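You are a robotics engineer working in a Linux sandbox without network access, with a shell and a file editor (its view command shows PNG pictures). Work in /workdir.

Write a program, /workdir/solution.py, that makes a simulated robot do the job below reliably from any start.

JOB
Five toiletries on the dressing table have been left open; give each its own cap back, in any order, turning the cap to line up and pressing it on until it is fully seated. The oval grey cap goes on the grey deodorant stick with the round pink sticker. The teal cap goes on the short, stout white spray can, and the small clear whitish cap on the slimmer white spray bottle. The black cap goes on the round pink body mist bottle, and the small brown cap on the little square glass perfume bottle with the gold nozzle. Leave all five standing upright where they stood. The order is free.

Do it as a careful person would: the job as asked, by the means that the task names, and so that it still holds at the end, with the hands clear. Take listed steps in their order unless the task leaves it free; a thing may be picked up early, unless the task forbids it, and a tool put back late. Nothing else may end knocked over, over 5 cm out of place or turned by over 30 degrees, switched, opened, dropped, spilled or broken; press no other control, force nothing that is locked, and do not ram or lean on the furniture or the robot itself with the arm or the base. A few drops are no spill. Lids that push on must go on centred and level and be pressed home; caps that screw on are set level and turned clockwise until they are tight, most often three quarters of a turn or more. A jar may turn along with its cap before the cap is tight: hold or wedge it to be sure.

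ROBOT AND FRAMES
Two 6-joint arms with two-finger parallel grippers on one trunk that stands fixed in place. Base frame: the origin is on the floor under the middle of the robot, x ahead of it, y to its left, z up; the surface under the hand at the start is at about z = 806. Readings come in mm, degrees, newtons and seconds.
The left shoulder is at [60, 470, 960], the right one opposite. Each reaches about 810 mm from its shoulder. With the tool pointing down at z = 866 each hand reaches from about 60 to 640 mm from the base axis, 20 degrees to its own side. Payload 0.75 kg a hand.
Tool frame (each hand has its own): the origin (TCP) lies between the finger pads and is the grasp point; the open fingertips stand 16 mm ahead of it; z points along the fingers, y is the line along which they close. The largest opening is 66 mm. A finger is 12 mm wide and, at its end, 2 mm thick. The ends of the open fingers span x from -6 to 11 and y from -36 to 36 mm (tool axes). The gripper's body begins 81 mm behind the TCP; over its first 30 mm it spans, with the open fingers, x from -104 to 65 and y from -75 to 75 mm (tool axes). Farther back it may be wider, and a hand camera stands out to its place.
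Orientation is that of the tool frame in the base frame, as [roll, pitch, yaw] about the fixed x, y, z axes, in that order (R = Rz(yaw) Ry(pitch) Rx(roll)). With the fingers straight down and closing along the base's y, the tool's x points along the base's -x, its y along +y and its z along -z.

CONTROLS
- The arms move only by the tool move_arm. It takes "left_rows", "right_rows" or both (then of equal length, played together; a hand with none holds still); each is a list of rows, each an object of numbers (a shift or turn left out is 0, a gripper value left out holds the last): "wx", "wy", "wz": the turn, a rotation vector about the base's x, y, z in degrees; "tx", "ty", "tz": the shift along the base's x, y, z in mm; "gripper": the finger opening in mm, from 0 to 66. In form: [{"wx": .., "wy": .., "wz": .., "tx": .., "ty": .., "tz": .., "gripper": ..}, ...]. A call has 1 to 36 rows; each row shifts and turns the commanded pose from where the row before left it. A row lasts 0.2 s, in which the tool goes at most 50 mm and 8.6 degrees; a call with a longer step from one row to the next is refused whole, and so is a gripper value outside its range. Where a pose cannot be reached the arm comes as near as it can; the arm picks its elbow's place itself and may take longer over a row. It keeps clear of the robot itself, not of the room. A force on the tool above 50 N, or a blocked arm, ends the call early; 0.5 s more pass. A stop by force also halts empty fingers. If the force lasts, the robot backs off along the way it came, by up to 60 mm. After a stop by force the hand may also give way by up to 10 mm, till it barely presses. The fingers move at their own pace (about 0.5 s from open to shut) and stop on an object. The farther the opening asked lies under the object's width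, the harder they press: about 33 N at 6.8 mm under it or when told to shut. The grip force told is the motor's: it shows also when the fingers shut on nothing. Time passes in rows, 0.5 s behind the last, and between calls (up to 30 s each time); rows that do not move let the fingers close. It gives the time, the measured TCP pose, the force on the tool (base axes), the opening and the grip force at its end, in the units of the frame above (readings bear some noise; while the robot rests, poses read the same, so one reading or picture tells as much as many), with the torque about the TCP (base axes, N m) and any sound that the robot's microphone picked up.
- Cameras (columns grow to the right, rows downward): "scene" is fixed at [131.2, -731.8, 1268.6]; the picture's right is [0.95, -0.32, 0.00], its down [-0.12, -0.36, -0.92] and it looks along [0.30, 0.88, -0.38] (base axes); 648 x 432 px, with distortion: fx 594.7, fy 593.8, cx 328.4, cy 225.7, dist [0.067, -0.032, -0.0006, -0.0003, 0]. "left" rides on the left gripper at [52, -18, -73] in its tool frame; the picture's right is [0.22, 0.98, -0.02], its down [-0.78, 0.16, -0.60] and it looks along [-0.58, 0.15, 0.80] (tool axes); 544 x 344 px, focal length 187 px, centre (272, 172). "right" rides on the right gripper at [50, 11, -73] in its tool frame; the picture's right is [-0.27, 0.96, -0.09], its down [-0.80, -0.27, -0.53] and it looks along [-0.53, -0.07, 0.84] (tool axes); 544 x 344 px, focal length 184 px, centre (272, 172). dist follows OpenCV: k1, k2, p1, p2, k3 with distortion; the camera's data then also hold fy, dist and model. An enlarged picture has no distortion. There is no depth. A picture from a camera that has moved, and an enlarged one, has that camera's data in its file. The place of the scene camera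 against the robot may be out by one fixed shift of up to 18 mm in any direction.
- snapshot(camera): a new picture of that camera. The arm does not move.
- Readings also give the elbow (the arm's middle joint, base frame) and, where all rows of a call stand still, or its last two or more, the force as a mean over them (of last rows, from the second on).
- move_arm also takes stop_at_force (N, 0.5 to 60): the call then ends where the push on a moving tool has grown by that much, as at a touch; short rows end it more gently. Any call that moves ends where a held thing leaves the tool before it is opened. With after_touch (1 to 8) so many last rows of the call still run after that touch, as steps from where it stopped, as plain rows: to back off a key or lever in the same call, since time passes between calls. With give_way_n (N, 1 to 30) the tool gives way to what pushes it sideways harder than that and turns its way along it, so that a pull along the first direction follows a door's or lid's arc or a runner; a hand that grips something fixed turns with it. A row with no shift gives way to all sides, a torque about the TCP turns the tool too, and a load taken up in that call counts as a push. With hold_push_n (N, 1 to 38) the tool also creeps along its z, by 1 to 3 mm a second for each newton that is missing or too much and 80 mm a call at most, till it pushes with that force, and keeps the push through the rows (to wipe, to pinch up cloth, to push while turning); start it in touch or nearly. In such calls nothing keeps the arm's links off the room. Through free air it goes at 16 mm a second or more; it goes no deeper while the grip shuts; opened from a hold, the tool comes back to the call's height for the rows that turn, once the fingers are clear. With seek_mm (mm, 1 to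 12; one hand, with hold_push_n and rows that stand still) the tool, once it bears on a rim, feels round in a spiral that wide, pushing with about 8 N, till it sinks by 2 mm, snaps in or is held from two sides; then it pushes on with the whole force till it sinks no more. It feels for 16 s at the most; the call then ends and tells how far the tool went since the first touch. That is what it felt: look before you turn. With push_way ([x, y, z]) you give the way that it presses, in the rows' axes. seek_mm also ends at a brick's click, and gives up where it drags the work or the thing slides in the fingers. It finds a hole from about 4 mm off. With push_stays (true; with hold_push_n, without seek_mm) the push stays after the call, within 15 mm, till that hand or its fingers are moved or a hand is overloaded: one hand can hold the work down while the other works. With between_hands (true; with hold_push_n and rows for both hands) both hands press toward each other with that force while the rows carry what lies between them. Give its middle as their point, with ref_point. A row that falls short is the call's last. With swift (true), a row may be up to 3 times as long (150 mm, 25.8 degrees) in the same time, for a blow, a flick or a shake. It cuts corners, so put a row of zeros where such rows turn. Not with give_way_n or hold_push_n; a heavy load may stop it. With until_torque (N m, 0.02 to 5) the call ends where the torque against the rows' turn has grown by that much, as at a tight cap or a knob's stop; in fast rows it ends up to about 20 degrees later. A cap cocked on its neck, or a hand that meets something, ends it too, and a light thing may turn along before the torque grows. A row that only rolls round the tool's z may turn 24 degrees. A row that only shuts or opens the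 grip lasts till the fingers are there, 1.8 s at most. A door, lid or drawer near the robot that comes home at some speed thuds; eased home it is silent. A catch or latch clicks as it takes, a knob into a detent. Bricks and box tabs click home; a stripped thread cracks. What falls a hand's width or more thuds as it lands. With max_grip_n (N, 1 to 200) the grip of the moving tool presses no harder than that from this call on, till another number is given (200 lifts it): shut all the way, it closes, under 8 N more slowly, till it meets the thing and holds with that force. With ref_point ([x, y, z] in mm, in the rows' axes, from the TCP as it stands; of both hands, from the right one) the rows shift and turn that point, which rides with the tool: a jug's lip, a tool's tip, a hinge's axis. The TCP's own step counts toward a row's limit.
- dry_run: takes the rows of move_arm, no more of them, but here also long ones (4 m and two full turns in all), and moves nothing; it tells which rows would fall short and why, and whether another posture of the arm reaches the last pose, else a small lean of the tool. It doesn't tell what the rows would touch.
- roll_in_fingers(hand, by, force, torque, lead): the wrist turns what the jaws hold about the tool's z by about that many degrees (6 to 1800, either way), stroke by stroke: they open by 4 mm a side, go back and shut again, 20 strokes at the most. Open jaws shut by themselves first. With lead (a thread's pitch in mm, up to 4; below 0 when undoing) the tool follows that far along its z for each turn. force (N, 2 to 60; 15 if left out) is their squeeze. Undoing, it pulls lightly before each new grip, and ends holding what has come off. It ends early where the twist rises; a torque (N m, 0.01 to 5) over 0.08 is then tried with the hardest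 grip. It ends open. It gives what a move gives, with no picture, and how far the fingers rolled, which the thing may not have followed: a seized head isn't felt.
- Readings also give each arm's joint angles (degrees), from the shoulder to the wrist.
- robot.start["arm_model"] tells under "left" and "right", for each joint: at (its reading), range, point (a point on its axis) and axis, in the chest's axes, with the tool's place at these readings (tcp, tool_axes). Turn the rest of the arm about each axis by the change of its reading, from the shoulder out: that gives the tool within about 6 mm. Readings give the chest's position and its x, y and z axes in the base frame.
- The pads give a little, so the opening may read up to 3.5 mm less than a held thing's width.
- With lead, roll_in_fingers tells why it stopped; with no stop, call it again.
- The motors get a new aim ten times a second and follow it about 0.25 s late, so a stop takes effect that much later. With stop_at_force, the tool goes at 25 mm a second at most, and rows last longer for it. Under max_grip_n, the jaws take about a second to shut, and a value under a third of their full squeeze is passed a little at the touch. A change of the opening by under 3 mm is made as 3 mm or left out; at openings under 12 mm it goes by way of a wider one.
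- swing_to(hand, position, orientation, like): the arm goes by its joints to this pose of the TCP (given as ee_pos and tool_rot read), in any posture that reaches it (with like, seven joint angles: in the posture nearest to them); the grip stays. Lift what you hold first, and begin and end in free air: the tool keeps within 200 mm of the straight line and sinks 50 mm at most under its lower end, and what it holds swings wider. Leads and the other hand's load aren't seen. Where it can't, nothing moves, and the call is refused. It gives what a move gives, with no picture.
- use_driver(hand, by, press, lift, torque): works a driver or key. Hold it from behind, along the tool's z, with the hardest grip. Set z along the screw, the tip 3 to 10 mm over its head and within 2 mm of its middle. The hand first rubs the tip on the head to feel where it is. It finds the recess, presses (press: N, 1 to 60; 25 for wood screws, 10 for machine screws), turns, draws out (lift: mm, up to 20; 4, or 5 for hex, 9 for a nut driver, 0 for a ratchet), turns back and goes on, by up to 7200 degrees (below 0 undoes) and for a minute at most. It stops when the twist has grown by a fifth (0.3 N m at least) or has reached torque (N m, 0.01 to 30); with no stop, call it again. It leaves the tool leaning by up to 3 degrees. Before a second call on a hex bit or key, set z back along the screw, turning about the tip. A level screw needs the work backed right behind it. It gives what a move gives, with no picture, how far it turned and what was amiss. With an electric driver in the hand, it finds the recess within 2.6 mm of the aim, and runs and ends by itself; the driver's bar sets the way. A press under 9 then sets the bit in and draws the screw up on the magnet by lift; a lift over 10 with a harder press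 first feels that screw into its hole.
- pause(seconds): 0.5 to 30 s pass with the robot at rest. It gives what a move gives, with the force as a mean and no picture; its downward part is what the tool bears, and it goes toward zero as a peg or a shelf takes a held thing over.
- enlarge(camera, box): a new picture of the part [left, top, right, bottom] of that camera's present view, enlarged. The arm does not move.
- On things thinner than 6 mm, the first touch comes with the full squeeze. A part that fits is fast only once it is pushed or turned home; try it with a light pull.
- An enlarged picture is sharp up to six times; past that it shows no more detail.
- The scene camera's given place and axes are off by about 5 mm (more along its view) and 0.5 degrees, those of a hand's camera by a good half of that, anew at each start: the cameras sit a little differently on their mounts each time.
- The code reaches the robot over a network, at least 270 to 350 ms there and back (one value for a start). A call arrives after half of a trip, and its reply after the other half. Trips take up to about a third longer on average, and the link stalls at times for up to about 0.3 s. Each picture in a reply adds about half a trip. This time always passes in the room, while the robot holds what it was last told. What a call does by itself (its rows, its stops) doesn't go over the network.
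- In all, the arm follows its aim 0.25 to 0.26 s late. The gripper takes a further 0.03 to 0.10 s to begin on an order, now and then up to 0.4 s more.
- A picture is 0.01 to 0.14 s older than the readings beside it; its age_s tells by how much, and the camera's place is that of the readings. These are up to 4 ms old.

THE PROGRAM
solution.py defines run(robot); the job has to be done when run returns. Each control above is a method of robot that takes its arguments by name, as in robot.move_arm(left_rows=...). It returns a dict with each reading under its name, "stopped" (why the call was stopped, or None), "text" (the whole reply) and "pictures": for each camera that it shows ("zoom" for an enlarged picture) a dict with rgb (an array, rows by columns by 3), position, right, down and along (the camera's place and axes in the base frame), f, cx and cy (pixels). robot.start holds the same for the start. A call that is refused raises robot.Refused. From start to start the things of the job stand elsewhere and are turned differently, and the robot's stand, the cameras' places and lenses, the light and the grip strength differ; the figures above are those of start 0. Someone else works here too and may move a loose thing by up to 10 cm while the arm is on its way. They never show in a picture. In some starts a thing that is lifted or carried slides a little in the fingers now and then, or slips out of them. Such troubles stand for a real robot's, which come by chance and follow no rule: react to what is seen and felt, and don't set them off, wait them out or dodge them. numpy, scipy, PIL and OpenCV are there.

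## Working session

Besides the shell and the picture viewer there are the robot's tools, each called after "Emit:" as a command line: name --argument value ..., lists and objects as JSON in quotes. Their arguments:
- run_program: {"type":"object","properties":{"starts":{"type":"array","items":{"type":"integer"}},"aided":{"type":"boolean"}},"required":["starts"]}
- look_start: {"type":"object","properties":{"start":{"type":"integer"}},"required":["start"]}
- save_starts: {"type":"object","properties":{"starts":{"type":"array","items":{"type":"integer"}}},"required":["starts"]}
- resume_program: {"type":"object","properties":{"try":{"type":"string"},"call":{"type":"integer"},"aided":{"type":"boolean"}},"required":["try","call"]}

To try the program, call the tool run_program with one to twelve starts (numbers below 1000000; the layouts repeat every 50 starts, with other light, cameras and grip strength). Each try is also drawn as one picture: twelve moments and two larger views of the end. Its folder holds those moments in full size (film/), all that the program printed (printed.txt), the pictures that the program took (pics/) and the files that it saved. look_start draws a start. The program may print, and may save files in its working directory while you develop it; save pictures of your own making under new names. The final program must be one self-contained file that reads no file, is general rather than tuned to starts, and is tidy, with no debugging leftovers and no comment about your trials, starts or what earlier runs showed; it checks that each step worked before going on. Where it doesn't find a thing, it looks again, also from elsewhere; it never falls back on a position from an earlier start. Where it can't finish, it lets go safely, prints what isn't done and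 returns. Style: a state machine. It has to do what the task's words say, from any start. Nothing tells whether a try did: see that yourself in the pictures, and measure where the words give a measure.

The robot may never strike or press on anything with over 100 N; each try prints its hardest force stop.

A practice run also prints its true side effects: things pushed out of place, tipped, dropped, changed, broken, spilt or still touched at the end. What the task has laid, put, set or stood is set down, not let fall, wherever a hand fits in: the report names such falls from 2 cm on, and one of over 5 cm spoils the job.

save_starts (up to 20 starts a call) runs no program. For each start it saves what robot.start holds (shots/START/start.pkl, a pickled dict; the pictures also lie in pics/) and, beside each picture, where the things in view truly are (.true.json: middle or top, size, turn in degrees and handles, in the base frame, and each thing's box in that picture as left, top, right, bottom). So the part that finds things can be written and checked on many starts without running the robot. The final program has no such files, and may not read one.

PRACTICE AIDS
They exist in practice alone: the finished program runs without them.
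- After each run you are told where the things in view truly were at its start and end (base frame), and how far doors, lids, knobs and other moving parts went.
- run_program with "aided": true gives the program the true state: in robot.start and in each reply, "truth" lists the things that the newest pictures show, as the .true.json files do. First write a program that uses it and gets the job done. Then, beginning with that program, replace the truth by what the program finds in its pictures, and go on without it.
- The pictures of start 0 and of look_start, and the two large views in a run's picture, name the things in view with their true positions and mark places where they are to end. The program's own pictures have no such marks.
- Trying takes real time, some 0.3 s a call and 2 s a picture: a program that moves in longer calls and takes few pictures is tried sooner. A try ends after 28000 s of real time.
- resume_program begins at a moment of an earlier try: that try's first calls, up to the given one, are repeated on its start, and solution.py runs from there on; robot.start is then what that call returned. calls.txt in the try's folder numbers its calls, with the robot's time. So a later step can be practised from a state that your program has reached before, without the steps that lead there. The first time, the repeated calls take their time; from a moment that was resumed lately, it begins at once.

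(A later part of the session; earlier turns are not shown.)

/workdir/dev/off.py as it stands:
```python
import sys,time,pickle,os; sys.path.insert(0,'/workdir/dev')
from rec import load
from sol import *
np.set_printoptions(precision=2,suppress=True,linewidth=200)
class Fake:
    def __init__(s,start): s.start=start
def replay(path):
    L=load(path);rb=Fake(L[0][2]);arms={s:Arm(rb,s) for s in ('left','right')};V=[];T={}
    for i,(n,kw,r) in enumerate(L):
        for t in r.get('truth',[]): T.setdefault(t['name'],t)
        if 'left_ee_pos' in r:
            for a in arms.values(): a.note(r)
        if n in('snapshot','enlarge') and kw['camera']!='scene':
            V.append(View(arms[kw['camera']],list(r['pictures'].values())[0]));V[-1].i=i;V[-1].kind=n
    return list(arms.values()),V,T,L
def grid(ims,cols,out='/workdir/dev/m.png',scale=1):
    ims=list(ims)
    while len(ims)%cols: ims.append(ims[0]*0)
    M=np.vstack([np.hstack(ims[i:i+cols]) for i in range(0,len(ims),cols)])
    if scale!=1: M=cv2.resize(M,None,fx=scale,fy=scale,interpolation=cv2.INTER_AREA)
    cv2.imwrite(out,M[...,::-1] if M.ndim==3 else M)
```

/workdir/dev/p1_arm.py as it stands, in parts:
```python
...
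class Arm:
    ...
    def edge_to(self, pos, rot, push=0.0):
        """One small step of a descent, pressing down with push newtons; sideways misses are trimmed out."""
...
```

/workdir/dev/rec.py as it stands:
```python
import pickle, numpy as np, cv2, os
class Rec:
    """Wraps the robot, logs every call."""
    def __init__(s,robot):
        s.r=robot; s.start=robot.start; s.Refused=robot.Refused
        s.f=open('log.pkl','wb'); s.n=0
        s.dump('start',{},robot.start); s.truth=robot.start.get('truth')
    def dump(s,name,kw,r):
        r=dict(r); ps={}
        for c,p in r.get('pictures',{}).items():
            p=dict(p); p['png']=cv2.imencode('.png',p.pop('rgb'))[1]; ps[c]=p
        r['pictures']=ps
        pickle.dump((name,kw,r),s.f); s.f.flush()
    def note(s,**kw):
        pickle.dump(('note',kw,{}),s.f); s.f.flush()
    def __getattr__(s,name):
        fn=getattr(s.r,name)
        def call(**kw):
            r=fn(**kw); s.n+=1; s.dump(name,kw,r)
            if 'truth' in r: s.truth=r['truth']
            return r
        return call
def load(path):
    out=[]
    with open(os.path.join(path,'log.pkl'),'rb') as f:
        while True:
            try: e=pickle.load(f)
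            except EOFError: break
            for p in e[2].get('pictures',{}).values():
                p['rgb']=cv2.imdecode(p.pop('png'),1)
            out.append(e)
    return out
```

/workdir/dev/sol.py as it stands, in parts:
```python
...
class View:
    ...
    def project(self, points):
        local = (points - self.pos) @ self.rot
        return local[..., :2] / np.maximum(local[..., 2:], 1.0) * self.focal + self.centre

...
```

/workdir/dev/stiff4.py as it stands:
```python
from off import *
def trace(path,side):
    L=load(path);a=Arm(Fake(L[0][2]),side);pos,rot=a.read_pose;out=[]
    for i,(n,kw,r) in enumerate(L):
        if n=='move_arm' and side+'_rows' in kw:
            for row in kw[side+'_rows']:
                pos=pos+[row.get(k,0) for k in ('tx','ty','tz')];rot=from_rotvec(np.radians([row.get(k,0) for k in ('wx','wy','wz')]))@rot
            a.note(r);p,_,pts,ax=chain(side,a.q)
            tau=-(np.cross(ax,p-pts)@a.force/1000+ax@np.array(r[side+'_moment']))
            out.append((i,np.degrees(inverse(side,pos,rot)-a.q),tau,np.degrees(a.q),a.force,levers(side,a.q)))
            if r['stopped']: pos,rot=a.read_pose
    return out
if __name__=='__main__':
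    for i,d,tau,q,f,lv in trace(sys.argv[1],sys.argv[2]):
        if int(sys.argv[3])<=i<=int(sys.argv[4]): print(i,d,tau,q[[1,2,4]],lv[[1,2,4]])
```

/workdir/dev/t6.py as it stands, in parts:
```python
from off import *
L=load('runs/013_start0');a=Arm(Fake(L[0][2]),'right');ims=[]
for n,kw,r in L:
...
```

```bash
cd /workdir && cat runs/014_start2/out.txt
```

```text
square perfume bottle [21.0, 21.0, 30.0] [32.0, 22.0, 73.0] right [10.   13.2  32.56  0.07  0.  ]
 pick err [-2.12 -0.77 41.44] [ 0.34 -0.16  0.36] [ 45.94  13.68 124.74  -8.88  33.89  40.66]
 width 19.8
  [squar [324.0, -219.0, 967.0] t0 y-88.0] 19.8
  hover [-0.62  0.69 23.6 ] [ 2.62  2.34 24.22]
  hover [-0.22  0.91 20.23] [ 2.57  2.33 24.28]
  hover [-0.81  0.49 17.71] [ 2.76  2.31 24.06]
  z 14 [-0.8   0.44 14.61] [2.1 1.8 5.7] 
  z 11 [-0.62  0.5  11.7 ] [0.5 1.7 6.2] 
  z 8 [-0.54  0.22  8.69] [2.3 2.7 6.5] 
  z 5 [-0.06  0.34  5.88] [1.8 2.  5.7] 
  z 2 [ 0.32 -0.44  2.27] [2.4 1.6 5.7] 
  z -1 [ 0.44 -0.39  0.37] [2.6 1.5 7.6] 
  z -4 [1.76 0.23 0.09] [4.4 0.9 9.6] 
  touch [1.76 0.23 0.09] [4.4 0.9 9.6] 19.6 [squar [439, -228, 828] t0 y73] [squar [441, -228, 879] t3 y-71] 
  F4 [-1.31 -2.11 -3.36] [-5.2 -3.8  2.7] 18.7 [squar [437, -230, 828] t0 y74] [squar [438, -230, 876] t7 y-80] 
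  F7 [-1.   -1.75 -6.16] [ 3.9  0.9 10.4] 18.7 [squar [437, -230, 828] t0 y74] [squar [438, -230, 873] t7 y-80] 
  F10 [ 0.32 -0.93 -7.93] [ 5.   2.5 16. ] 18.7 [squar [438, -230, 828] t1 y73] [squar [439, -229, 872] t4 y-80] snap
  F13 [-0.02 -0.96 -8.23] [-0.1 -0.9 17.4] 18.7 [squar [438, -229, 828] t1 y73] [squar [439, -229, 872] t3 y-80] 
  F16 [-0.29 -0.91 -9.53] [ 3.6  1.6 23. ] 18.7 [squar [438, -229, 828] t0 y73] [squar [438, -229, 872] t0 y-80] 
  F19 [-0.13 -0.75 -9.82] [ 2.1  0.2 25.3] 18.7 [squar [438, -229, 828] t0 y73] [squar [438, -229, 872] t0 y-80] 
  F22 [ -0.08  -0.57 -11.73] [ 1.7  0.1 24.6] 18.7 [squar [438, -229, 828] t0 y73] [squar [438, -229, 872] t0 y-80] 
  relax [ -0.07  -0.36 -11.63] [ 4.   1.4 -0.7] 18.7 [squar [438, -229, 828] t0 y73] [squar [438, -229, 872] t0 y-80] 
  pull [-0.75 -0.72 -5.45] [ -0.1   0.2 -10.4] 18.7 [squar [438, -229, 834] t1 y73] [squar [438, -229, 878] t1 y-80] 
  down [ -1.69   0.04 -10.07] [1.8 2.4 5.5] 18.7 [squar [437, -228, 829] t1 y73] [squar [437, -228, 873] t1 y-80] 
  open [ -1.67  -0.39 -10.17] [-2.2  0.2 -1.1] 38.7 [squar [436, -229, 828] t0 y73] [squar [436, -229, 872] t0 y-80] 
  end [squar [436.0, -229.0, 828.0] t0 y73.0] [squar [436.0, -229.0, 872.0] t0 y-80.0] -7.0
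pink body mist [36.0, 36.0, 34.0] [39.0, 39.0, 97.0] right [15.   19.84 49.8   0.08  0.  ]
 pick err [-3.63 -2.2  39.74] [0.45 0.25 1.85] [ 53.24  22.39 110.42 -12.89  35.63  44.19]
 width 31.0
  [pink  [342.0, -129.0, 966.0] t0 y-51.0] 31.0
  hover [-1.58 -0.02 21.68] [ 3.56  2.22 25.23]
  hover [ 0.53 -0.21 18.25] [ 3.62  2.35 25.28]
  hover [ 0.07  0.13 16.82] [ 3.61  2.5  25.11]
  z 14 [-0.55 -0.65 12.91] [2.  0.9 6.2] 
  z 11 [-0.75 -0.45  8.28] [-4.4 -5.3  2.2] 
  z 8 [0.08 0.23 7.29] [0.  0.4 4.5] 
  z 5 [-0.01  0.09  4.  ] [2.4 3.9 5.1] 
  z 2 [0.3  0.64 2.5 ] [1.9 3.  6.6] 
  z -1 [ 0.37  0.56 -1.51] [-0.7  0.3  5.5] 
  z -4 [-0.77 -0.16 -4.92] [2.2 3.4 6.2] 
  z -7 [-0.06  0.08 -7.22] [1.3 0.9 6.4] 
  z -10 [ 0.61  1.04 -7.69] [ 3.5  4.3 10.4] 
  z -13 [ 1.16  1.52 -8.26] [ 6.2  8.5 13.7] snap
  touch [ 1.16  1.52 -8.26] [ 6.2  8.5 13.7] 32.6 [pink  [398, -70, 840] t1 y-100] [pink  [399, -69, 897] t1 y-20] snap
  F4 [-0.07 -0.01 -8.71] [-5.3 -5.1  6. ] 32.6 [pink  [398, -70, 840] t0 y-100] [pink  [398, -70, 896] t0 y-20] 
  F7 [ 0.03 -0.01 -8.81] [-7.9 -7.8  7.5] 32.6 [pink  [398, -70, 840] t0 y-100] [pink  [398, -70, 896] t0 y-20] 
  F10 [ 0.03 -0.01 -8.81] [-7.6 -7.6 11.9] 32.6 [pink  [398, -70, 840] t0 y-100] [pink  [398, -70, 896] t0 y-20] 
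  F13 [ 0.23 -0.01 -8.91] [ 4.8  6.3 21.5] 32.6 [pink  [398, -70, 840] t0 y-100] [pink  [398, -70, 896] t0 y-20] 
  F16 [ 0.27 -0.13 -8.9 ] [ 1.   3.  20.6] 32.6 [pink  [398, -70, 840] t0 y-100] [pink  [398, -70, 896] t0 y-20] 
  F19 [ 0.27 -0.13 -8.9 ] [ 1.4  2.3 23.6] 32.6 [pink  [398, -70, 840] t0 y-100] [pink  [398, -70, 896] t0 y-20] 
  F22 [ 0.27 -0.13 -9.2 ] [ 3.4  5.5 27.2] 32.6 [pink  [398, -70, 840] t0 y-100] [pink  [398, -70, 896] t0 y-19] 
  F25 [ -0.11  -0.63 -12.13] [ 0.6  4.4 26.3] 32.6 [pink  [398, -70, 840] t0 y-100] [pink  [398, -71, 896] t0 y-19] 
  relax [ -0.05  -0.21 -12.22] [ 0.1 -0.1  3.1] 32.6 [pink  [398, -70, 840] t0 y-100] [pink  [398, -70, 896] t0 y-19] 
  pull [-0.24  0.14 -8.75] [-1.7 -1.4 -9.8] 32.6 [pink  [397, -70, 843] t0 y-100] [pink  [398, -70, 900] t0 y-19] 
  down [ -2.82   0.37 -11.88] [-1.1  0.9  4.3] 32.6 [pink  [395, -70, 840] t1 y-99] [pink  [395, -70, 897] t1 y-19] 
  open [ -2.94   0.24 -11.79] [ 1.5  3.3 -1.9] 53.5 [pink  [394, -71, 840] t0 y-99] [pink  [394, -71, 896] t0 y-18] 
  end [pink  [394.0, -71.0, 840.0] t0 y-99.0] [pink  [394.0, -71.0, 896.0] t0 y-18.0] -9.0
small face mist [24.0, 24.0, 31.0] [29.0, 29.0, 93.0] right [25.   -2.77 33.46  0.51  0.  ]
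 pick err [-2.25 -3.31 40.43] [-1.26 -1.49 -0.98] [ 65.79  37.64  85.72 -28.85  51.69  86.65]
 width 21.1
  [small [346.0, -25.0, 965.0] t0 y-71.0] 21.1
  hover [-2.43 -1.14 18.59] [ 4.94  2.   23.09]
  hover [ 0.06  1.36 18.03] [ 4.93  2.15 23.24]
  hover [ 0.95  2.24 16.84] [ 4.89  2.21 23.28]
  z 14 [ 0.01  1.45 13.19] [1.6 1.9 4.3] 
  z 11 [-1.37  0.52 10.06] [1.  2.3 6.4] 
  z 8 [-0.88 -0.07  8.35] [2.4 2.7 6.2] 
  z 5 [ 0.19 -0.25  4.64] [0.8 1.3 5.4] 
  z 2 [ 0.38 -0.23  2.63] [2.1 1.2 7. ] 
  z -1 [ 0.16 -0.41 -0.37] [2.9 1.6 7. ] 
  z -4 [-0.56 -0.68 -3.18] [2.5 2.1 5.4] 
  z -7 [ 0.63  0.12 -4.04] [1.9 0.3 7.3] 
  z -10 [ 1.82  0.74 -4.21] [1.7 3.2 9.3] 
  touch [ 1.82  0.74 -4.21] [1.7 3.2 9.3] 21.1 [small [514, -170, 838] t1 y-74] [small [516, -169, 891] t2 y-34] 
  F4 [ 0.29 -0.2  -5.36] [3.9 2.4 8.4] 21.1 [small [514, -171, 838] t0 y-74] [small [514, -170, 890] t2 y-34] snap
  F7 [-0.08 -0.47 -5.54] [ 4.   2.3 13.3] 21.1 [small [513, -171, 838] t0 y-74] [small [514, -170, 890] t2 y-34] 
  F10 [-0.18 -0.57 -5.54] [-2.3 -2.5 13.5] 21.1 [small [513, -171, 838] t0 y-74] [small [514, -170, 890] t2 y-34] 
  F13 [-0.17 -0.57 -5.64] [-2.3 -0.6 15.8] 21.1 [small [513, -171, 838] t0 y-74] [small [514, -170, 890] t2 y-34] 
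  F16 [-0.45 -0.99 -6.53] [-6.2 -3.8 17.3] 21.1 [small [513, -171, 838] t0 y-74] [small [513, -171, 890] t0 y-34] 
  F19 [-0.55 -0.99 -6.53] [-0.3 -0.2 23. ] 21.1 [small [513, -171, 838] t0 y-74] [small [513, -171, 890] t0 y-34] 
  F22 [-0.45 -0.93 -6.73] [-5.7 -3.3 23. ] 21.1 [small [513, -171, 838] t0 y-74] [small [513, -171, 890] t0 y-34] 
  F25 [-0.66 -1.22 -9.78] [-3.1 -2.2 23. ] 21.6 [small [513, -171, 838] t0 y-74] [small [513, -171, 890] t0 y-34] 
  relax [ -0.81  -1.12 -10.09] [7.3 4.8 0.4] 21.1 [small [513, -171, 838] t0 y-74] [small [513, -171, 890] t0 y-35] 
  pull [-0.3  -0.89 -6.49] [-0.3  0.6 -9.5] 21.1 [small [514, -171, 841] t0 y-75] [small [514, -171, 894] t0 y-35] 
  down [-1.34 -1.37 -9.46] [17.  10.4 -3. ] 21.1 [small [513, -171, 838] t0 y-75] [small [513, -171, 891] t0 y-35] 
  open [ -0.61  -1.16 -10.11] [2.8 1.7 1.8] 42.0 [small [514, -170, 838] t0 y-75] [small [514, -170, 890] t0 y-35] 
  end [small [514.0, -170.0, 838.0] t0 y-75.0] [small [514.0, -170.0, 890.0] t0 y-35.0] -10.0
dry shampoo can [34.0, 34.0, 36.0] [34.0, 34.0, 88.0] right [40.   32.38 44.18  0.18  0.18]
 pick err [-2.3  -3.38 39.95] [-0.66 -1.32 -0.45] [ 69.29  46.91  73.84 -43.04  34.22  68.43]
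 width 31.5
  [dry s [354.0, 97.0, 961.0] t1 y-51.0] 31.5
  hover [-1.03  0.47 23.09] [10.84  2.52 20.46]
  hover [-0.84  0.64 21.56] [10.91  2.61 20.59]
  hover [-1.09  0.76 18.83] [10.83  2.7  20.56]
  z 14 [-1.48  1.63 12.84] [4.2 6.1 3.4] 
  z 11 [ 0.17  0.79 13.05] [2.4 3.  5.4] 
  z 8 [-0.06  0.42  9.44] [0.  0.1 4.7] 
  z 5 [-0.56 -0.36  4.61] [-5.9 -3.   3.5] 
  z 2 [ 0.4  -0.15  4.53] [3.3 3.9 6.1] 
  z -1 [ 0.78 -0.24  1.43] [3.6 2.7 5.3] 
  z -4 [ 0.44 -0.3  -3.18] [1.8 1.9 6. ] 
  z -7 [ 0.11 -0.72 -5.19] [3.7 3.6 5.8] 
  z -10 [ 0.22 -0.58 -6.18] [1.6 2.5 6.5] 
  touch [ 0.22 -0.58 -6.18] [1.6 2.5 6.5] 33.2 [dry s [556, 10, 835] t1 y13] [dry s [556, 11, 891] t1 y-39] 
  F4 [ 1.32 -0.45 -7.24] [11.2 10.   9.9] 33.2 [dry s [557, 10, 835] t1 y13] [dry s [557, 11, 890] t1 y-39] 
  F7 [ 1.18 -1.21 -8.25] [ 7.   5.9 11.4] 33.2 [dry s [557, 10, 835] t1 y13] [dry s [557, 11, 889] t1 y-39] snap
  F10 [ 1.67 -0.8  -8.4 ] [-1.3 -0.9 14.9] 33.2 [dry s [557, 10, 835] t1 y13] [dry s [557, 11, 889] t1 y-39] 
  F13 [ 1.12 -0.34 -8.13] [ 0.5 -1.  16.4] 33.2 [dry s [557, 10, 835] t1 y14] [dry s [557, 11, 889] t1 y-39] 
  F16 [ -0.02  -1.88 -13.05] [ 7.9  6.8 18.1] 33.0 [dry s [556, 11, 835] t0 y17] [dry s [556, 11, 889] t0 y-31] 
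  F19 [ -0.21  -0.69 -16.07] [ 7.9  6.6 24.8] 31.0 [dry s [556, 11, 835] t0 y24] [dry s [556, 12, 889] t0 y-24] 
  F22 [  0.32  -0.01 -16.01] [ 0.5 -0.6 26.1] 31.0 [dry s [556, 12, 835] t1 y25] [dry s [557, 13, 889] t1 y-24] 
  F25 [  0.7    0.36 -16.17] [ 1.9  0.9 27.3] 31.0 [dry s [557, 13, 835] t1 y25] [dry s [557, 13, 889] t1 y-24] 
  relax [  1.85   1.39 -14.31] [7.1 4.5 1.2] 31.0 [dry s [557, 13, 835] t1 y25] [dry s [558, 13, 891] t0 y-24] pop
  pull [ 0.63  2.43 -4.78] [-19.5 -17.7   0.3] 31.0 [dry s [557, 12, 835] t0 y25] [dry s [557, 15, 900] t1 y-24] 
  down [  0.79   2.11 -12.43] [-1.7 -1.6  4.7] 31.0 [dry s [558, 16, 836] t3 y23] [dry s [558, 15, 893] t2 y-24] 
  open [  1.66   1.2  -13.1 ] [-4.6 -4.7 -1.6] 51.9 [dry s [559, 18, 835] t0 y23] [dry s [559, 18, 890] t0 y-24] 
  end [dry s [559.0, 18.0, 835.0] t0 y23.0] [dry s [559.0, 18.0, 890.0] t0 y-24.0] -7.0
deodorant stick [50.0, 29.0, 36.0] [50.0, 29.0, 102.0] left [  5.   100.   -84.     1.17   0.45]
 pick err [-1.09  1.06 40.34] [-1.09  0.97  0.56] [ -45.79   29.39   96.86    3.15   58.25 -152.94]
 width 27.9
  [deodo [368.0, 165.0, 966.0] t0 y-80.0] 27.9
  hover [0.51 0.31 9.75] [ 3.14 -1.05 25.98]
  hover [ 0.54 -0.25  6.8 ] [ 3.22 -1.18 25.92]
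  hover [0.34 0.14 4.01] [ 3.48 -1.42 25.88]
  z 0 [-0.79  0.62  0.81] [ 4.1 -2.8  7.2] 
  z -3 [-0.18  0.11 -2.39] [ 2.8 -2.4  6.6] 
  z -6 [-0.52  0.4  -5.49] [ 1.2 -1.8  5.5] 
  z -9 [ 0.14 -0.1  -8.3 ] [ 3.3 -1.3  6.6] 
  z -12 [ -0.3    0.19 -11.4 ] [ 2.1 -1.4  5.9] 
  z -15 [ -0.18  -0.02 -14.9 ] [ 1.1 -2.   6. ] 
  z -18 [  0.76  -0.51 -17.3 ] [ 3.8 -2.4  6.1] 
  z -21 [  0.38  -0.02 -20.71] [ 3.8 -2.4  6.6] 
  z -24 [ -0.61   0.37 -23.02] [ 3.  -2.4  7.2] 
  z -27 [  0.35  -0.16 -24.72] [ 6.  -3.  11.7] 
  z -30 [  1.05  -0.63 -24.82] [ 7.6 -4.  14.2] 
  touch [  1.05  -0.63 -24.82] [ 7.6 -4.  14.2] 27.9 [deodo [470, 234, 842] t1 y-84] [deodo [471, 233, 885] t1 y96] 
  F4 [  0.06  -0.2  -25.22] [ 0.   1.3 10.3] 27.9 [deodo [469, 234, 842] t0 y-84] [deodo [470, 234, 885] t1 y96] 
  F7 [  0.06  -0.2  -25.22] [ 2.  -1.1 12.9] 27.9 [deodo [469, 234, 842] t0 y-84] [deodo [470, 233, 885] t1 y96] 
  F10 [ -0.58  -0.01 -25.82] [ 9.8 -4.9 17.2] 27.9 [deodo [469, 234, 842] t0 y-84] [deodo [469, 234, 884] t1 y96] snap
  F13 [ -0.54  -0.11 -26.12] [12.6 -6.6 24. ] 27.9 [deodo [469, 234, 842] t0 y-84] [deodo [469, 234, 884] t0 y96] 
  F16 [ -0.53  -0.15 -26.23] [11.2 -5.7 25.4] 27.9 [deodo [469, 234, 842] t0 y-84] [deodo [469, 234, 884] t0 y96] 
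  F19 [ -0.38  -0.05 -26.93] [-6.8  4.3 19.1] 27.9 [deodo [469, 234, 842] t0 y-84] [deodo [469, 234, 884] t0 y96] 
  F22 [ -0.37  -0.09 -27.13] [ 6.8 -3.4 27.6] 27.9 [deodo [469, 234, 842] t0 y-84] [deodo [469, 234, 884] t0 y96] 
  F25 [ -0.72   0.24 -29.33] [ 1.1 -1.1 26.2] 27.9 [deodo [469, 234, 842] t0 y-84] [deodo [469, 234, 884] t0 y96] 
  relax [ -0.25  -0.14 -29.33] [12.7 -6.8  5.1] 27.9 [deodo [469, 234, 842] t0 y-84] [deodo [469, 234, 884] t0 y96] 
  pull [ -0.3    0.78 -26.32] [ -1.4   1.1 -11.4] 27.9 [deodo [469, 235, 844] t0 y-84] [deodo [470, 235, 887] t0 y96] 
  down [ -0.74   0.52 -26.22] [2.3 0.6 2.4] 27.9 [deodo [469, 235, 845] t1 y-84] [deodo [469, 234, 887] t1 y96] 
  open [ -2.08   1.03 -27.22] [-8.3  3.6 -4.6] 47.1 [deodo [467, 236, 842] t0 y-84] [deodo [467, 236, 884] t0 y96] 
  end [deodo [467.0, 236.0, 842.0] t0 y-84.0] [deodo [467.0, 236.0, 884.0] t0 y96.0] -25.0
```

```bash
cd /workdir
grep -hE "^[a-z]|snap|pop|click|thud|end|TROUBLE|touch|pull" runs/014_start4/out.txt runs/014_start11/out.txt | cut -c1-170
```

```text
square perfume bottle [19.0, 19.0, 27.0] [30.0, 20.0, 68.0] right [ 35.    11.57 -17.44   0.55   1.29]
  touch [ 2.04  1.39 -0.05] [1.9 4.7 9. ] 17.1 [squar [473, -254, 760] t0 y92] [squar [474, -254, 808] t1 y-128] 
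  F19 [ 1.38 -1.17 -7.18] [-1.2 -1.4 21.9] 17.1 [squar [473, -256, 760] t0 y91] [squar [473, -256, 800] t1 y-128] snap
  pull [-0.92 -0.96 -1.58] [ -1.1  -3.7 -10.4] 17.1 [squar [471, -256, 765] t0 y90] [squar [471, -256, 806] t0 y-129] 
  end [squar [473.0, -256.0, 760.0] t0 y89.0] [squar [473.0, -256.0, 800.0] t0 y-130.0] -7.0
pink body mist [32.0, 32.0, 32.0] [34.0, 34.0, 92.0] right [10.   60.44 44.17  0.    0.  ]
  touch [ 0.89  0.89 -6.82] [0.2 1.1 8.6] 27.6 [pink  [410, -130, 772] t1 y-143] [pink  [411, -129, 827] t0 y-137] 
  F22 [-0.05 -0.32 -8.37] [ 0.8  0.7 23.8] 27.5 [pink  [410, -130, 772] t0 y-143] [pink  [410, -130, 826] t0 y-138] snap
  pull [-1.29  0.23 -2.79] [ -2.1  -1.4 -10.8] 27.4 [pink  [409, -130, 777] t0 y-143] [pink  [409, -129, 831] t0 y-138] 
  end [pink  [411.0, -130.0, 772.0] t0 y-143.0] [pink  [411.0, -130.0, 826.0] t0 y-138.0] -8.0
small face mist [21.0, 21.0, 29.0] [25.0, 25.0, 88.0] right [15.   65.45 46.05  0.    0.  ]
  touch [1.24 0.62 0.43] [4.2 3.6 7.1] 18.6 [small [460, -54, 770] t1 y-70] [small [461, -54, 829] t1 y-103] 
  pull [-3.29 -3.13 -5.23] [16.8 18.  -5.6] 18.3 [small [458, -57, 775] t2 y-72] [small [457, -58, 825] t2 y-105] 
  end [small [460.0, -54.0, 770.0] t0 y-71.0] [small [460.0, -54.0, 820.0] t0 y-105.0] -9.0
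dry shampoo can [33.0, 33.0, 34.0] [32.0, 32.0, 83.0] left [25.    9.5  -5.1   0.61  0.73]
  touch [ 1.89 -1.24 -6.43] [ 1.4 -1.9  9.2] 30.0 [dry s [475, 178, 768] t1 y18] [dry s [476, 178, 820] t1 y-68] 
  pull [ 0.37 -0.77 -2.66] [-0.2  1.4 -9.1] 29.9 [dry s [474, 178, 773] t1 y17] [dry s [474, 178, 824] t1 y-69] 
  end [dry s [471.0, 180.0, 767.0] t0 y18.0] [dry s [471.0, 180.0, 818.0] t0 y-68.0] -8.0
deodorant stick [45.0, 26.0, 33.0] [45.0, 26.0, 93.0] left [   0.    -91.   -111.      1.12    0.38]
  touch [  0.52  -0.14 -22.99] [-4.   3.   9.6] 24.8 [deodo [364, 179, 772] t0 y-111] [deodo [364, 179, 813] t1 y-111] 
  F25 [  0.32   0.07 -24.49] [ 1.1 -1.1 27.6] 24.8 [deodo [364, 179, 772] t0 y-111] [deodo [364, 179, 811] t1 y-111] snap
  pull [  0.02   0.09 -17.01] [ 2.  -2.5 -9.7] 24.8 [deodo [364, 179, 780] t0 y-111] [deodo [364, 179, 819] t0 y-111] 
  end [deodo [364.0, 180.0, 772.0] t0 y-111.0] [deodo [364.0, 180.0, 812.0] t0 y-111.0] -24.0
square perfume bottle [23.0, 23.0, 32.0] [35.0, 23.0, 78.0] right [15.   -2.95 32.21  0.18  0.  ]
  touch [1.74 1.21 0.19] [ 6.7  3.6 14.2] 20.7 [squar [388, -262, 911] t0 y-110] [squar [389, -262, 966] t0 y-64] 
  pull [-0.67 -2.24  6.8 ] [ 5.7  3.6 -4.2] 20.4 [squar [386, -264, 911] t0 y-112] [squar [387, -266, 975] t1 y-70] 
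  end [squar [387.0, -264.0, 911.0] t0 y-112.0] [squar [387.0, -265.0, 959.0] t0 y-70.0] -7.0
pink body mist [35.0, 35.0, 37.0] [38.0, 38.0, 106.0] right [15.   51.04 26.36  0.    0.  ]
  touch [ 0.05 -0.35  5.21] [16.4  7.   4.3] 31.3 [pink  [498, -253, 925] t0 y28] [pink  [497, -254, 1002] t1 y-178] 
  pull [-2.24 -0.84 -5.17] [-5.3 -2.1 -8.3] 31.3 [pink  [498, -253, 925] t1 y28] [pink  [495, -254, 991] t1 y-178] 
  end [pink  [499.0, -253.0, 925.0] t0 y28.0] [pink  [499.0, -253.0, 988.0] t0 y176.0] -8.0
small face mist [23.0, 23.0, 34.0] [28.0, 28.0, 102.0] right [10.   58.48 48.86  0.    0.13]
  touch [-0.04  0.22 -0.89] [23.9 15.2  7.2] 20.4 [small [516, -164, 923] t0 y171] [small [515, -164, 990] t1 y-64] 
  pull [-0.33 -0.1  11.86] [-23.9 -13.5  -9.5] 20.1 [small [516, -164, 923] t0 y172] [small [515, -164, 1003] t1 y-64] 
  end [small [516.0, -164.0, 923.0] t0 y172.0] [small [516.0, -164.0, 981.0] t0 y-67.0] -10.0
dry shampoo can [36.0, 36.0, 39.0] [35.0, 35.0, 93.0] right [45.   30.82 42.46  0.19  0.13]
  touch [-0.05  0.4  21.8 ] [21.1 17.9  4.6] 32.3 [dry s [567, -6, 919] t0 y132] [dry s [567, -6, 1006] t1 y-118] 
  pull [-2.23 -2.55 16.68] [-0.2 -0.4 -9. ] 32.3 [dry s [567, -6, 919] t0 y132] [dry s [565, -9, 1001] t0 y-118] 
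  end [dry s [564.0, -8.0, 919.0] t0 y130.0] [dry s [579.0, 48.0, 889.0] t88 y95.0] -100.0
deodorant stick [52.0, 30.0, 38.0] [52.0, 30.0, 109.0] left [  0.   -97.    62.     0.08   0.59]
  touch [ 0.31 -0.53  3.03] [15.3 -5.8  6.5] 28.9 [deodo [445, 316, 926] t0 y62] [deodo [445, 316, 1003] t0 y62] 
  pull [-1.54  0.66 -6.88] [-12.4   6.5  -7.7] 28.9 [deodo [445, 316, 926] t0 y62] [deodo [443, 316, 993] t0 y62] 
  end [deodo [445.0, 316.0, 926.0] t0 y62.0] [deodo [445.0, 316.0, 974.0] t0 y63.0] -27.0
```

```bash
cd /workdir && grep -vE "open|down|relax|width|pull" runs/014_start11/out.txt | cut -c1-150 | head -75; python3 - <<'E'
import sys; sys.path.insert(0,'/workdir/dev')
from stiff4 import *
tr=trace('runs/014_start11','right')
for k in range(len(tr)):
    i,d,tau,q,f,lv=tr[k]
    if 55<=i<=85: print(i,d,(q-tr[k-1][3]),tau[[1,2]]-tau[4],f)
E
```

```text
square perfume bottle [23.0, 23.0, 32.0] [35.0, 23.0, 78.0] right [15.   -2.95 32.21  0.18  0.  ]
 pick err [-2.18 -0.72 41.17] [-0.6  -0.59  0.3 ] [ 47.35   2.51 121.97 -12.76  48.75  62.95]
  [squar [331.0, -227.0, 1047.0] t1 y-99.0] 20.7
  hover [-0.11  0.96 23.19] [ 2.74  2.12 25.78]
  hover [-0.05  0.1  20.08] [ 2.75  2.09 25.8 ]
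  hover [-0.11  0.1  16.62] [ 2.86  2.13 25.72]
  z 14 [-0.67 -0.39 14.33] [1.8 2.  6.8] 
  z 11 [-0.34 -0.09 11.34] [1.  2.2 7.9] 
  z 8 [-0.18  0.04  8.33] [-0.1  1.   6. ] 
  z 5 [ 0.25 -1.01  5.62] [1.8 1.9 6.7] 
  z 2 [ 0.55 -0.84  2.23] [1.7 1.2 7.3] 
  z -1 [ 1.1  -0.52  0.15] [ 4.3  1.9 10.1] 
  z -4 [1.74 1.21 0.19] [ 6.7  3.6 14.2] 
  touch [1.74 1.21 0.19] [ 6.7  3.6 14.2] 20.7 [squar [388, -262, 911] t0 y-110] [squar [389, -262, 966] t0 y-64] 
  F4 [ 0.17  0.82 -0.19] [0.5 0.8 8.5] 20.7 [squar [387, -262, 911] t0 y-111] [squar [387, -263, 966] t1 y-65] 
  F7 [ 0.12  0.71 -0.17] [ 6.2  3.5 14.6] 20.7 [squar [387, -262, 911] t0 y-111] [squar [387, -263, 966] t1 y-66] 
  F10 [-0.1   0.47 -0.28] [ 3.2  2.3 14.3] 20.7 [squar [386, -262, 911] t0 y-111] [squar [387, -263, 966] t2 y-66] 
  F13 [-0.58  0.34 -0.62] [ 2.7  3.5 17.1] 20.4 [squar [386, -262, 911] t0 y-111] [squar [387, -263, 966] t2 y-67] 
  F16 [-0.54 -0.02 -0.81] [-0.8 -0.5 18.1] 20.4 [squar [386, -262, 911] t0 y-111] [squar [386, -264, 966] t2 y-67] 
  F19 [-0.78 -0.15 -1.13] [ 5.9  4.9 27.9] 20.4 [squar [386, -263, 911] t0 y-111] [squar [386, -264, 966] t2 y-68] 
  F22 [-0.88 -0.24 -1.43] [ 0.   0.8 25.4] 20.4 [squar [386, -263, 911] t0 y-111] [squar [386, -264, 966] t2 y-68] 
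  F25 [-0.95 -0.71 -2.52] [-1.8  0.3 25.7] 20.4 [squar [386, -263, 911] t0 y-111] [squar [386, -264, 966] t2 y-69] 
  end [squar [387.0, -264.0, 911.0] t0 y-112.0] [squar [387.0, -265.0, 959.0] t0 y-70.0] -7.0
pink body mist [35.0, 35.0, 37.0] [38.0, 38.0, 106.0] right [15.   51.04 26.36  0.    0.  ]
 pick err [-1.31 -1.62 42.18] [-0.95 -0.69 -0.77] [ 49.84  13.88 106.38   2.77  46.39   2.31]
  [pink  [341.0, -118.0, 1050.0] t1 y-153.0] 29.2
  hover [-0.92  1.95 25.81] [ 4.31  1.12 24.18]
  hover [-1.13  1.14 22.64] [ 4.31  1.08 24.22]
  hover [-0.69  0.24 18.53] [ 4.24  0.84 24.49]
  z 14 [ 0.64  0.02 16.08] [17.6  7.2  3.9] 
  z 11 [ 0.22 -0.17 12.87] [18.2  8.4  4.7] 
  z 8 [ 0.1  -0.23  9.7 ] [18.   7.8  4.8] 
  z 5 [ 0.01 -0.4   7.4 ] [17.7  7.1  4. ] 
  z 2 [ 0.05 -0.35  5.21] [16.4  7.   4.3] 
  touch [ 0.05 -0.35  5.21] [16.4  7.   4.3] 31.3 [pink  [498, -253, 925] t0 y28] [pink  [497, -254, 1002] t1 y-178] 
  F4 [-0.84 -1.13  4.17] [ 6.9  1.4 -0.5] 31.3 [pink  [498, -253, 925] t0 y28] [pink  [496, -254, 1001] t1 y-178] 
  F7 [-0.63  0.31  3.87] [7.  2.9 1.7] 31.3 [pink  [498, -253, 925] t0 y28] [pink  [497, -253, 1001] t1 y-178] 
  F10 [-0.89 -0.31  2.38] [8.4 3.  6.4] 31.3 [pink  [498, -253, 925] t0 y28] [pink  [496, -254, 999] t1 y-178] 
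  F13 [-1.2   0.27 -0.53] [6.  3.  6.5] 31.3 [pink  [499, -253, 925] t0 y28] [pink  [496, -253, 996] t1 y-178] 
  F16 [-0.09  0.91 -0.48] [ 6.7  2.8 12.2] 31.3 [pink  [499, -253, 925] t1 y28] [pink  [497, -253, 996] t1 y-178] 
  F19 [-2.11 -0.04 -7.58] [2.9 2.4 6.5] 31.3 [pink  [498, -253, 925] t0 y28] [pink  [495, -254, 989] t0 y-178] 
  end [pink  [499.0, -253.0, 925.0] t0 y28.0] [pink  [499.0, -253.0, 988.0] t0 y176.0] -8.0
small face mist [23.0, 23.0, 34.0] [28.0, 28.0, 102.0] right [10.   58.48 48.86  0.    0.13]
 pick err [-2.92 -3.03 38.76] [-1.75 -0.15  2.69] [57.43 35.11 70.11  2.64 65.95  2.12]
  [small [351.0, 4.0, 1045.0] t1 y-55.0] 20.4
  hover [ 0.38 -1.02 24.08] [ 4.13  0.88 28.87]
  hover [ 0.16  0.47 22.75] [ 4.05  1.   28.82]
  hover [ 0.1   0.46 17.38] [ 4.15  1.16 28.75]
  z 14 [-0.46  0.07 14.28] [27.2 16.3  7.2] 
  z 11 [-0.55  0.07 12.48] [19.5 11.   4.4] 
  z 8 [-0.23  0.19  8.58] [26.5 16.1  7.8] 
  z 5 [0.21 0.54 6.79] [25.7 16.1  6.3] 
  z 2 [-0.07  0.36  2.89] [25.3 15.7  7. ] 
  z -1 [-0.25  0.06  0.69] [24.6 16.   6.7] 
  z -4 [-0.04  0.22 -0.89] [23.9 15.2  7.2] 
  touch [-0.04  0.22 -0.89] [23.9 15.2  7.2] 20.4 [small [516, -164, 923] t0 y171] [small [515, -164, 990] t1 y-64] 
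  F4 [-0.03  0.02 -0.89] [24.4 14.7  8.2] 20.4 [small [516, -164, 923] t0 y171] [small [515, -164, 990] t1 y-64] 
  F7 [-0.78 -0.63 -0.67] [22.7 15.  10.3] 20.1 [small [516, -164, 923] t0 y171] [small [515, -165, 991] t1 y-64] 
  F10 [-1.39 -0.31 -0.71] [12.4  8.7  7.7] 20.1 [small [516, -164, 923] t0 y172] [small [514, -164, 990] t1 y-64] 
  F13 [-0.89 -0.22 -0.77] [-7.1 -3.7  1.9] 20.1 [small [516, -164, 923] t0 y172] [small [514, -164, 990] t1 y-64] 
  F16 [-0.33  0.16 -0.66] [-10.3  -7.1   2.1] 20.1 [small [516, -164, 923] t0 y172] [small [515, -164, 990] t1 y-64] 
  F19 [ 0.5   0.66 -0.93] [ 6.5  4.6 12.9] 20.1 [small [517, -163, 923] t1 y172] [small [516, -163, 990] t1 y-64] 
  F22 [ 0.17  0.41 -1.03] [ 0.5  0.5 13.9] 20.1 [small [516, -164, 923] t0 y172] [small [515, -164, 990] t1 y-64] 
  F25 [ 0.28  0.22 -1.13] [-1.3  0.  14.1] 20.1 [small [516, -164, 923] t0 y172] [small [515, -164, 990] t1 y-64] 
  end [small [516.0, -164.0, 923.0] t0 y172.0] [small [516.0, -164.0, 981.0] t0 y-67.0] -10.0
dry shampoo can [36.0, 36.0, 39.0] [35.0, 35.0, 93.0] right [45.   30.82 42.46  0.19  0.13]
 pick err [-3.34 -4.   47.29] [-0.37 -2.4  -2.26] [ 67.57  42.07  69.65 -40.7   40.7   67.3 ]
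  [dry s [379.0, 102.0, 1057.0] t1 y-130.0] 30.6
  hover [-0.55 -0.17 27.37] [12.02  0.07 19.36]
  hover [-0.73 -0.61 24.71] [12.13  0.05 19.32]
  hover [-0.35 -0.14 24.77] [12.2   0.14 19.23]
  z 14 [-0.05  0.4  21.8 ] [21.1 17.9  4.6] 
  touch [-0.05  0.4  21.8 ] [21.1 17.9  4.6] 32.3 [dry s [567, -6, 919] t0 y132] [dry s [567, -6, 1006] t1 y-118] 
  F4 [-1.33 -1.34 19.1 ] [-3.  -2.4 -4.7] 32.3 [dry s [567, -6, 919] t0 y132] [dry s [566, -7, 1003] t0 y-118] 
  F7 [-0.6  -0.91 18.14] [6.  3.8 0.7] 32.3 [dry s [567, -6, 919] t0 y132] [dry s [566, -7, 1002] t1 y-118] 
55 [ 0.77  0.12  0.06 -1.04 -0.8   1.06] [ 0.22  0.02  0.02 -0.42 -0.24  0.43] [-0.13  0.85] [3.8 0.5 1.8]
56 [ 0.75  0.12  0.02 -1.03 -0.76  1.03] [ 0.02  0.01  0.03 -0.01 -0.04  0.02] [-0.88  0.07] [ 2.8  1.2 -0.8]
58 [ 0.75 -1.17 -0.31 -1.03 -0.58  0.81] [  0.27  -2.79 -12.79   0.18  15.59  -0.07] [-3.06 -2.69] [ 0.1  0.3 -9. ]
60 [ 0.61  0.92 -1.05 -0.92 -0.09  0.74] [ 19.07  11.19 -13.38   0.01   2.27   0.36] [ 1.32 -2.62] [ -9.4 -13.1  -8.3]
62 [ 0.61  1.16 -0.24 -1.11 -0.54  1.19] [  0.01   4.15  17.05   0.01 -21.21   0.01] [1.86 2.2 ] [2.4 2.8 6.4]
64 [ 0.61  1.23 -0.54 -1.37 -0.31  1.27] [-0.01  3.67  3.84  0.15 -7.52  0.11] [2.03 2.28] [2.9 2.7 6.5]
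66 [ 0.59  1.2  -0.56 -1.37 -0.28  1.25] [ 0.02  0.02  0.01 -0.01 -0.03  0.02] [1.7  0.49] [-1.4 -2.4  3.5]
68 [ 0.38 -1.18 -0.83 -1.16 -0.14  0.27] [  0.21  -6.88 -22.32  -0.16  29.13  -0.1 ] [-3.82 -2.93] [-1.7  1.2 -9.8]
70 [ 0.46  0.28 -0.49 -1.01 -0.45  0.61] [-25.25   8.38 -11.66  -0.05   3.72  -0.55] [ 1.75 -2.52] [-19.   -7.1  -9.2]
72 [ 0.74 -1.71  0.27 -0.79 -0.55  0.78] [ 0.03 -0.11  2.38  0.09 -2.59  0.38] [-3.37  1.83] [20.4  8.4  6.1]
74 [ 0.62 -1.6   0.17 -0.65 -0.64  0.71] [ 0.24 -0.22  3.02 -0.1  -2.79  0.04] [-3.42  1.95] [20.5  8.7  5.4]
76 [ 0.55 -1.4   0.39 -1.07 -0.81  0.66] [-0.02 -0.    0.34  0.57 -0.67 -0.02] [-1.93  2.15] [16.2  7.7  6.2]
78 [ 0.56 -1.37  0.32 -1.27 -0.88  0.86] [-0.13 -0.    0.58  0.15 -0.48 -0.2 ] [-2.08  2.32] [16.9  9.4  6.5]
80 [ 0.54 -1.22 -0.11 -1.23 -0.52  0.96] [-0.05 -0.12  0.95 -0.08 -1.02 -0.08] [-2.37  1.96] [16.7  7.4  5.1]
82 [ 0.58 -1.25 -0.05 -1.16 -0.39  1.06] [-0.05  0.04  0.47 -0.09 -0.8  -0.06] [-3.02  1.66] [17.6  7.2  3.9]
83 [ 0.61 -1.24 -0.09 -1.17 -0.41  1.1 ] [-0.    0.04  0.54  0.02 -0.48 -0.03] [-2.87  1.99] [18.2  8.4  4.7]
84 [ 0.58 -1.15 -0.27 -1.02 -0.23  0.95] [ 0.06 -0.04  0.69 -0.14 -0.75  0.16] [-2.66  2.08] [18.   7.8  4.8]
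85 [ 0.62 -1.11 -0.19 -1.03 -0.4   1.  ] [-0.02  0.02  0.42  0.01 -0.43 -0.04] [-2.83  1.86] [17.7  7.1  4. ]
```

```bash
cd /workdir
python3 - <<'E'
import sys; sys.path.insert(0,'/workdir/dev')
from off import *
arms,V,T,L=replay('runs/013_start0')
Z=[v for v in V if v.kind=='enlarge'];ims=[]
for v in [Z[i] for i in (0,2,4,5,7,9)]:
    im=(255*(v.rgb/255)**.6).astype(np.uint8);p,R=v.tool
    for sg in (1,-1):
        for x in (-6,0,6):
            for z in (16,0):
                u=v.project(p+R@[x,sg*v.width/2,z]);cv2.circle(im,tuple(int(t) for t in u.round()),2,(255,0,0) if x>0 else (255,255,0),-1)
    print(v.width);ims.append(im)
grid(ims,3)
E
```

```text
0.0
40.0
66.0
0.0
40.0
66.0
```

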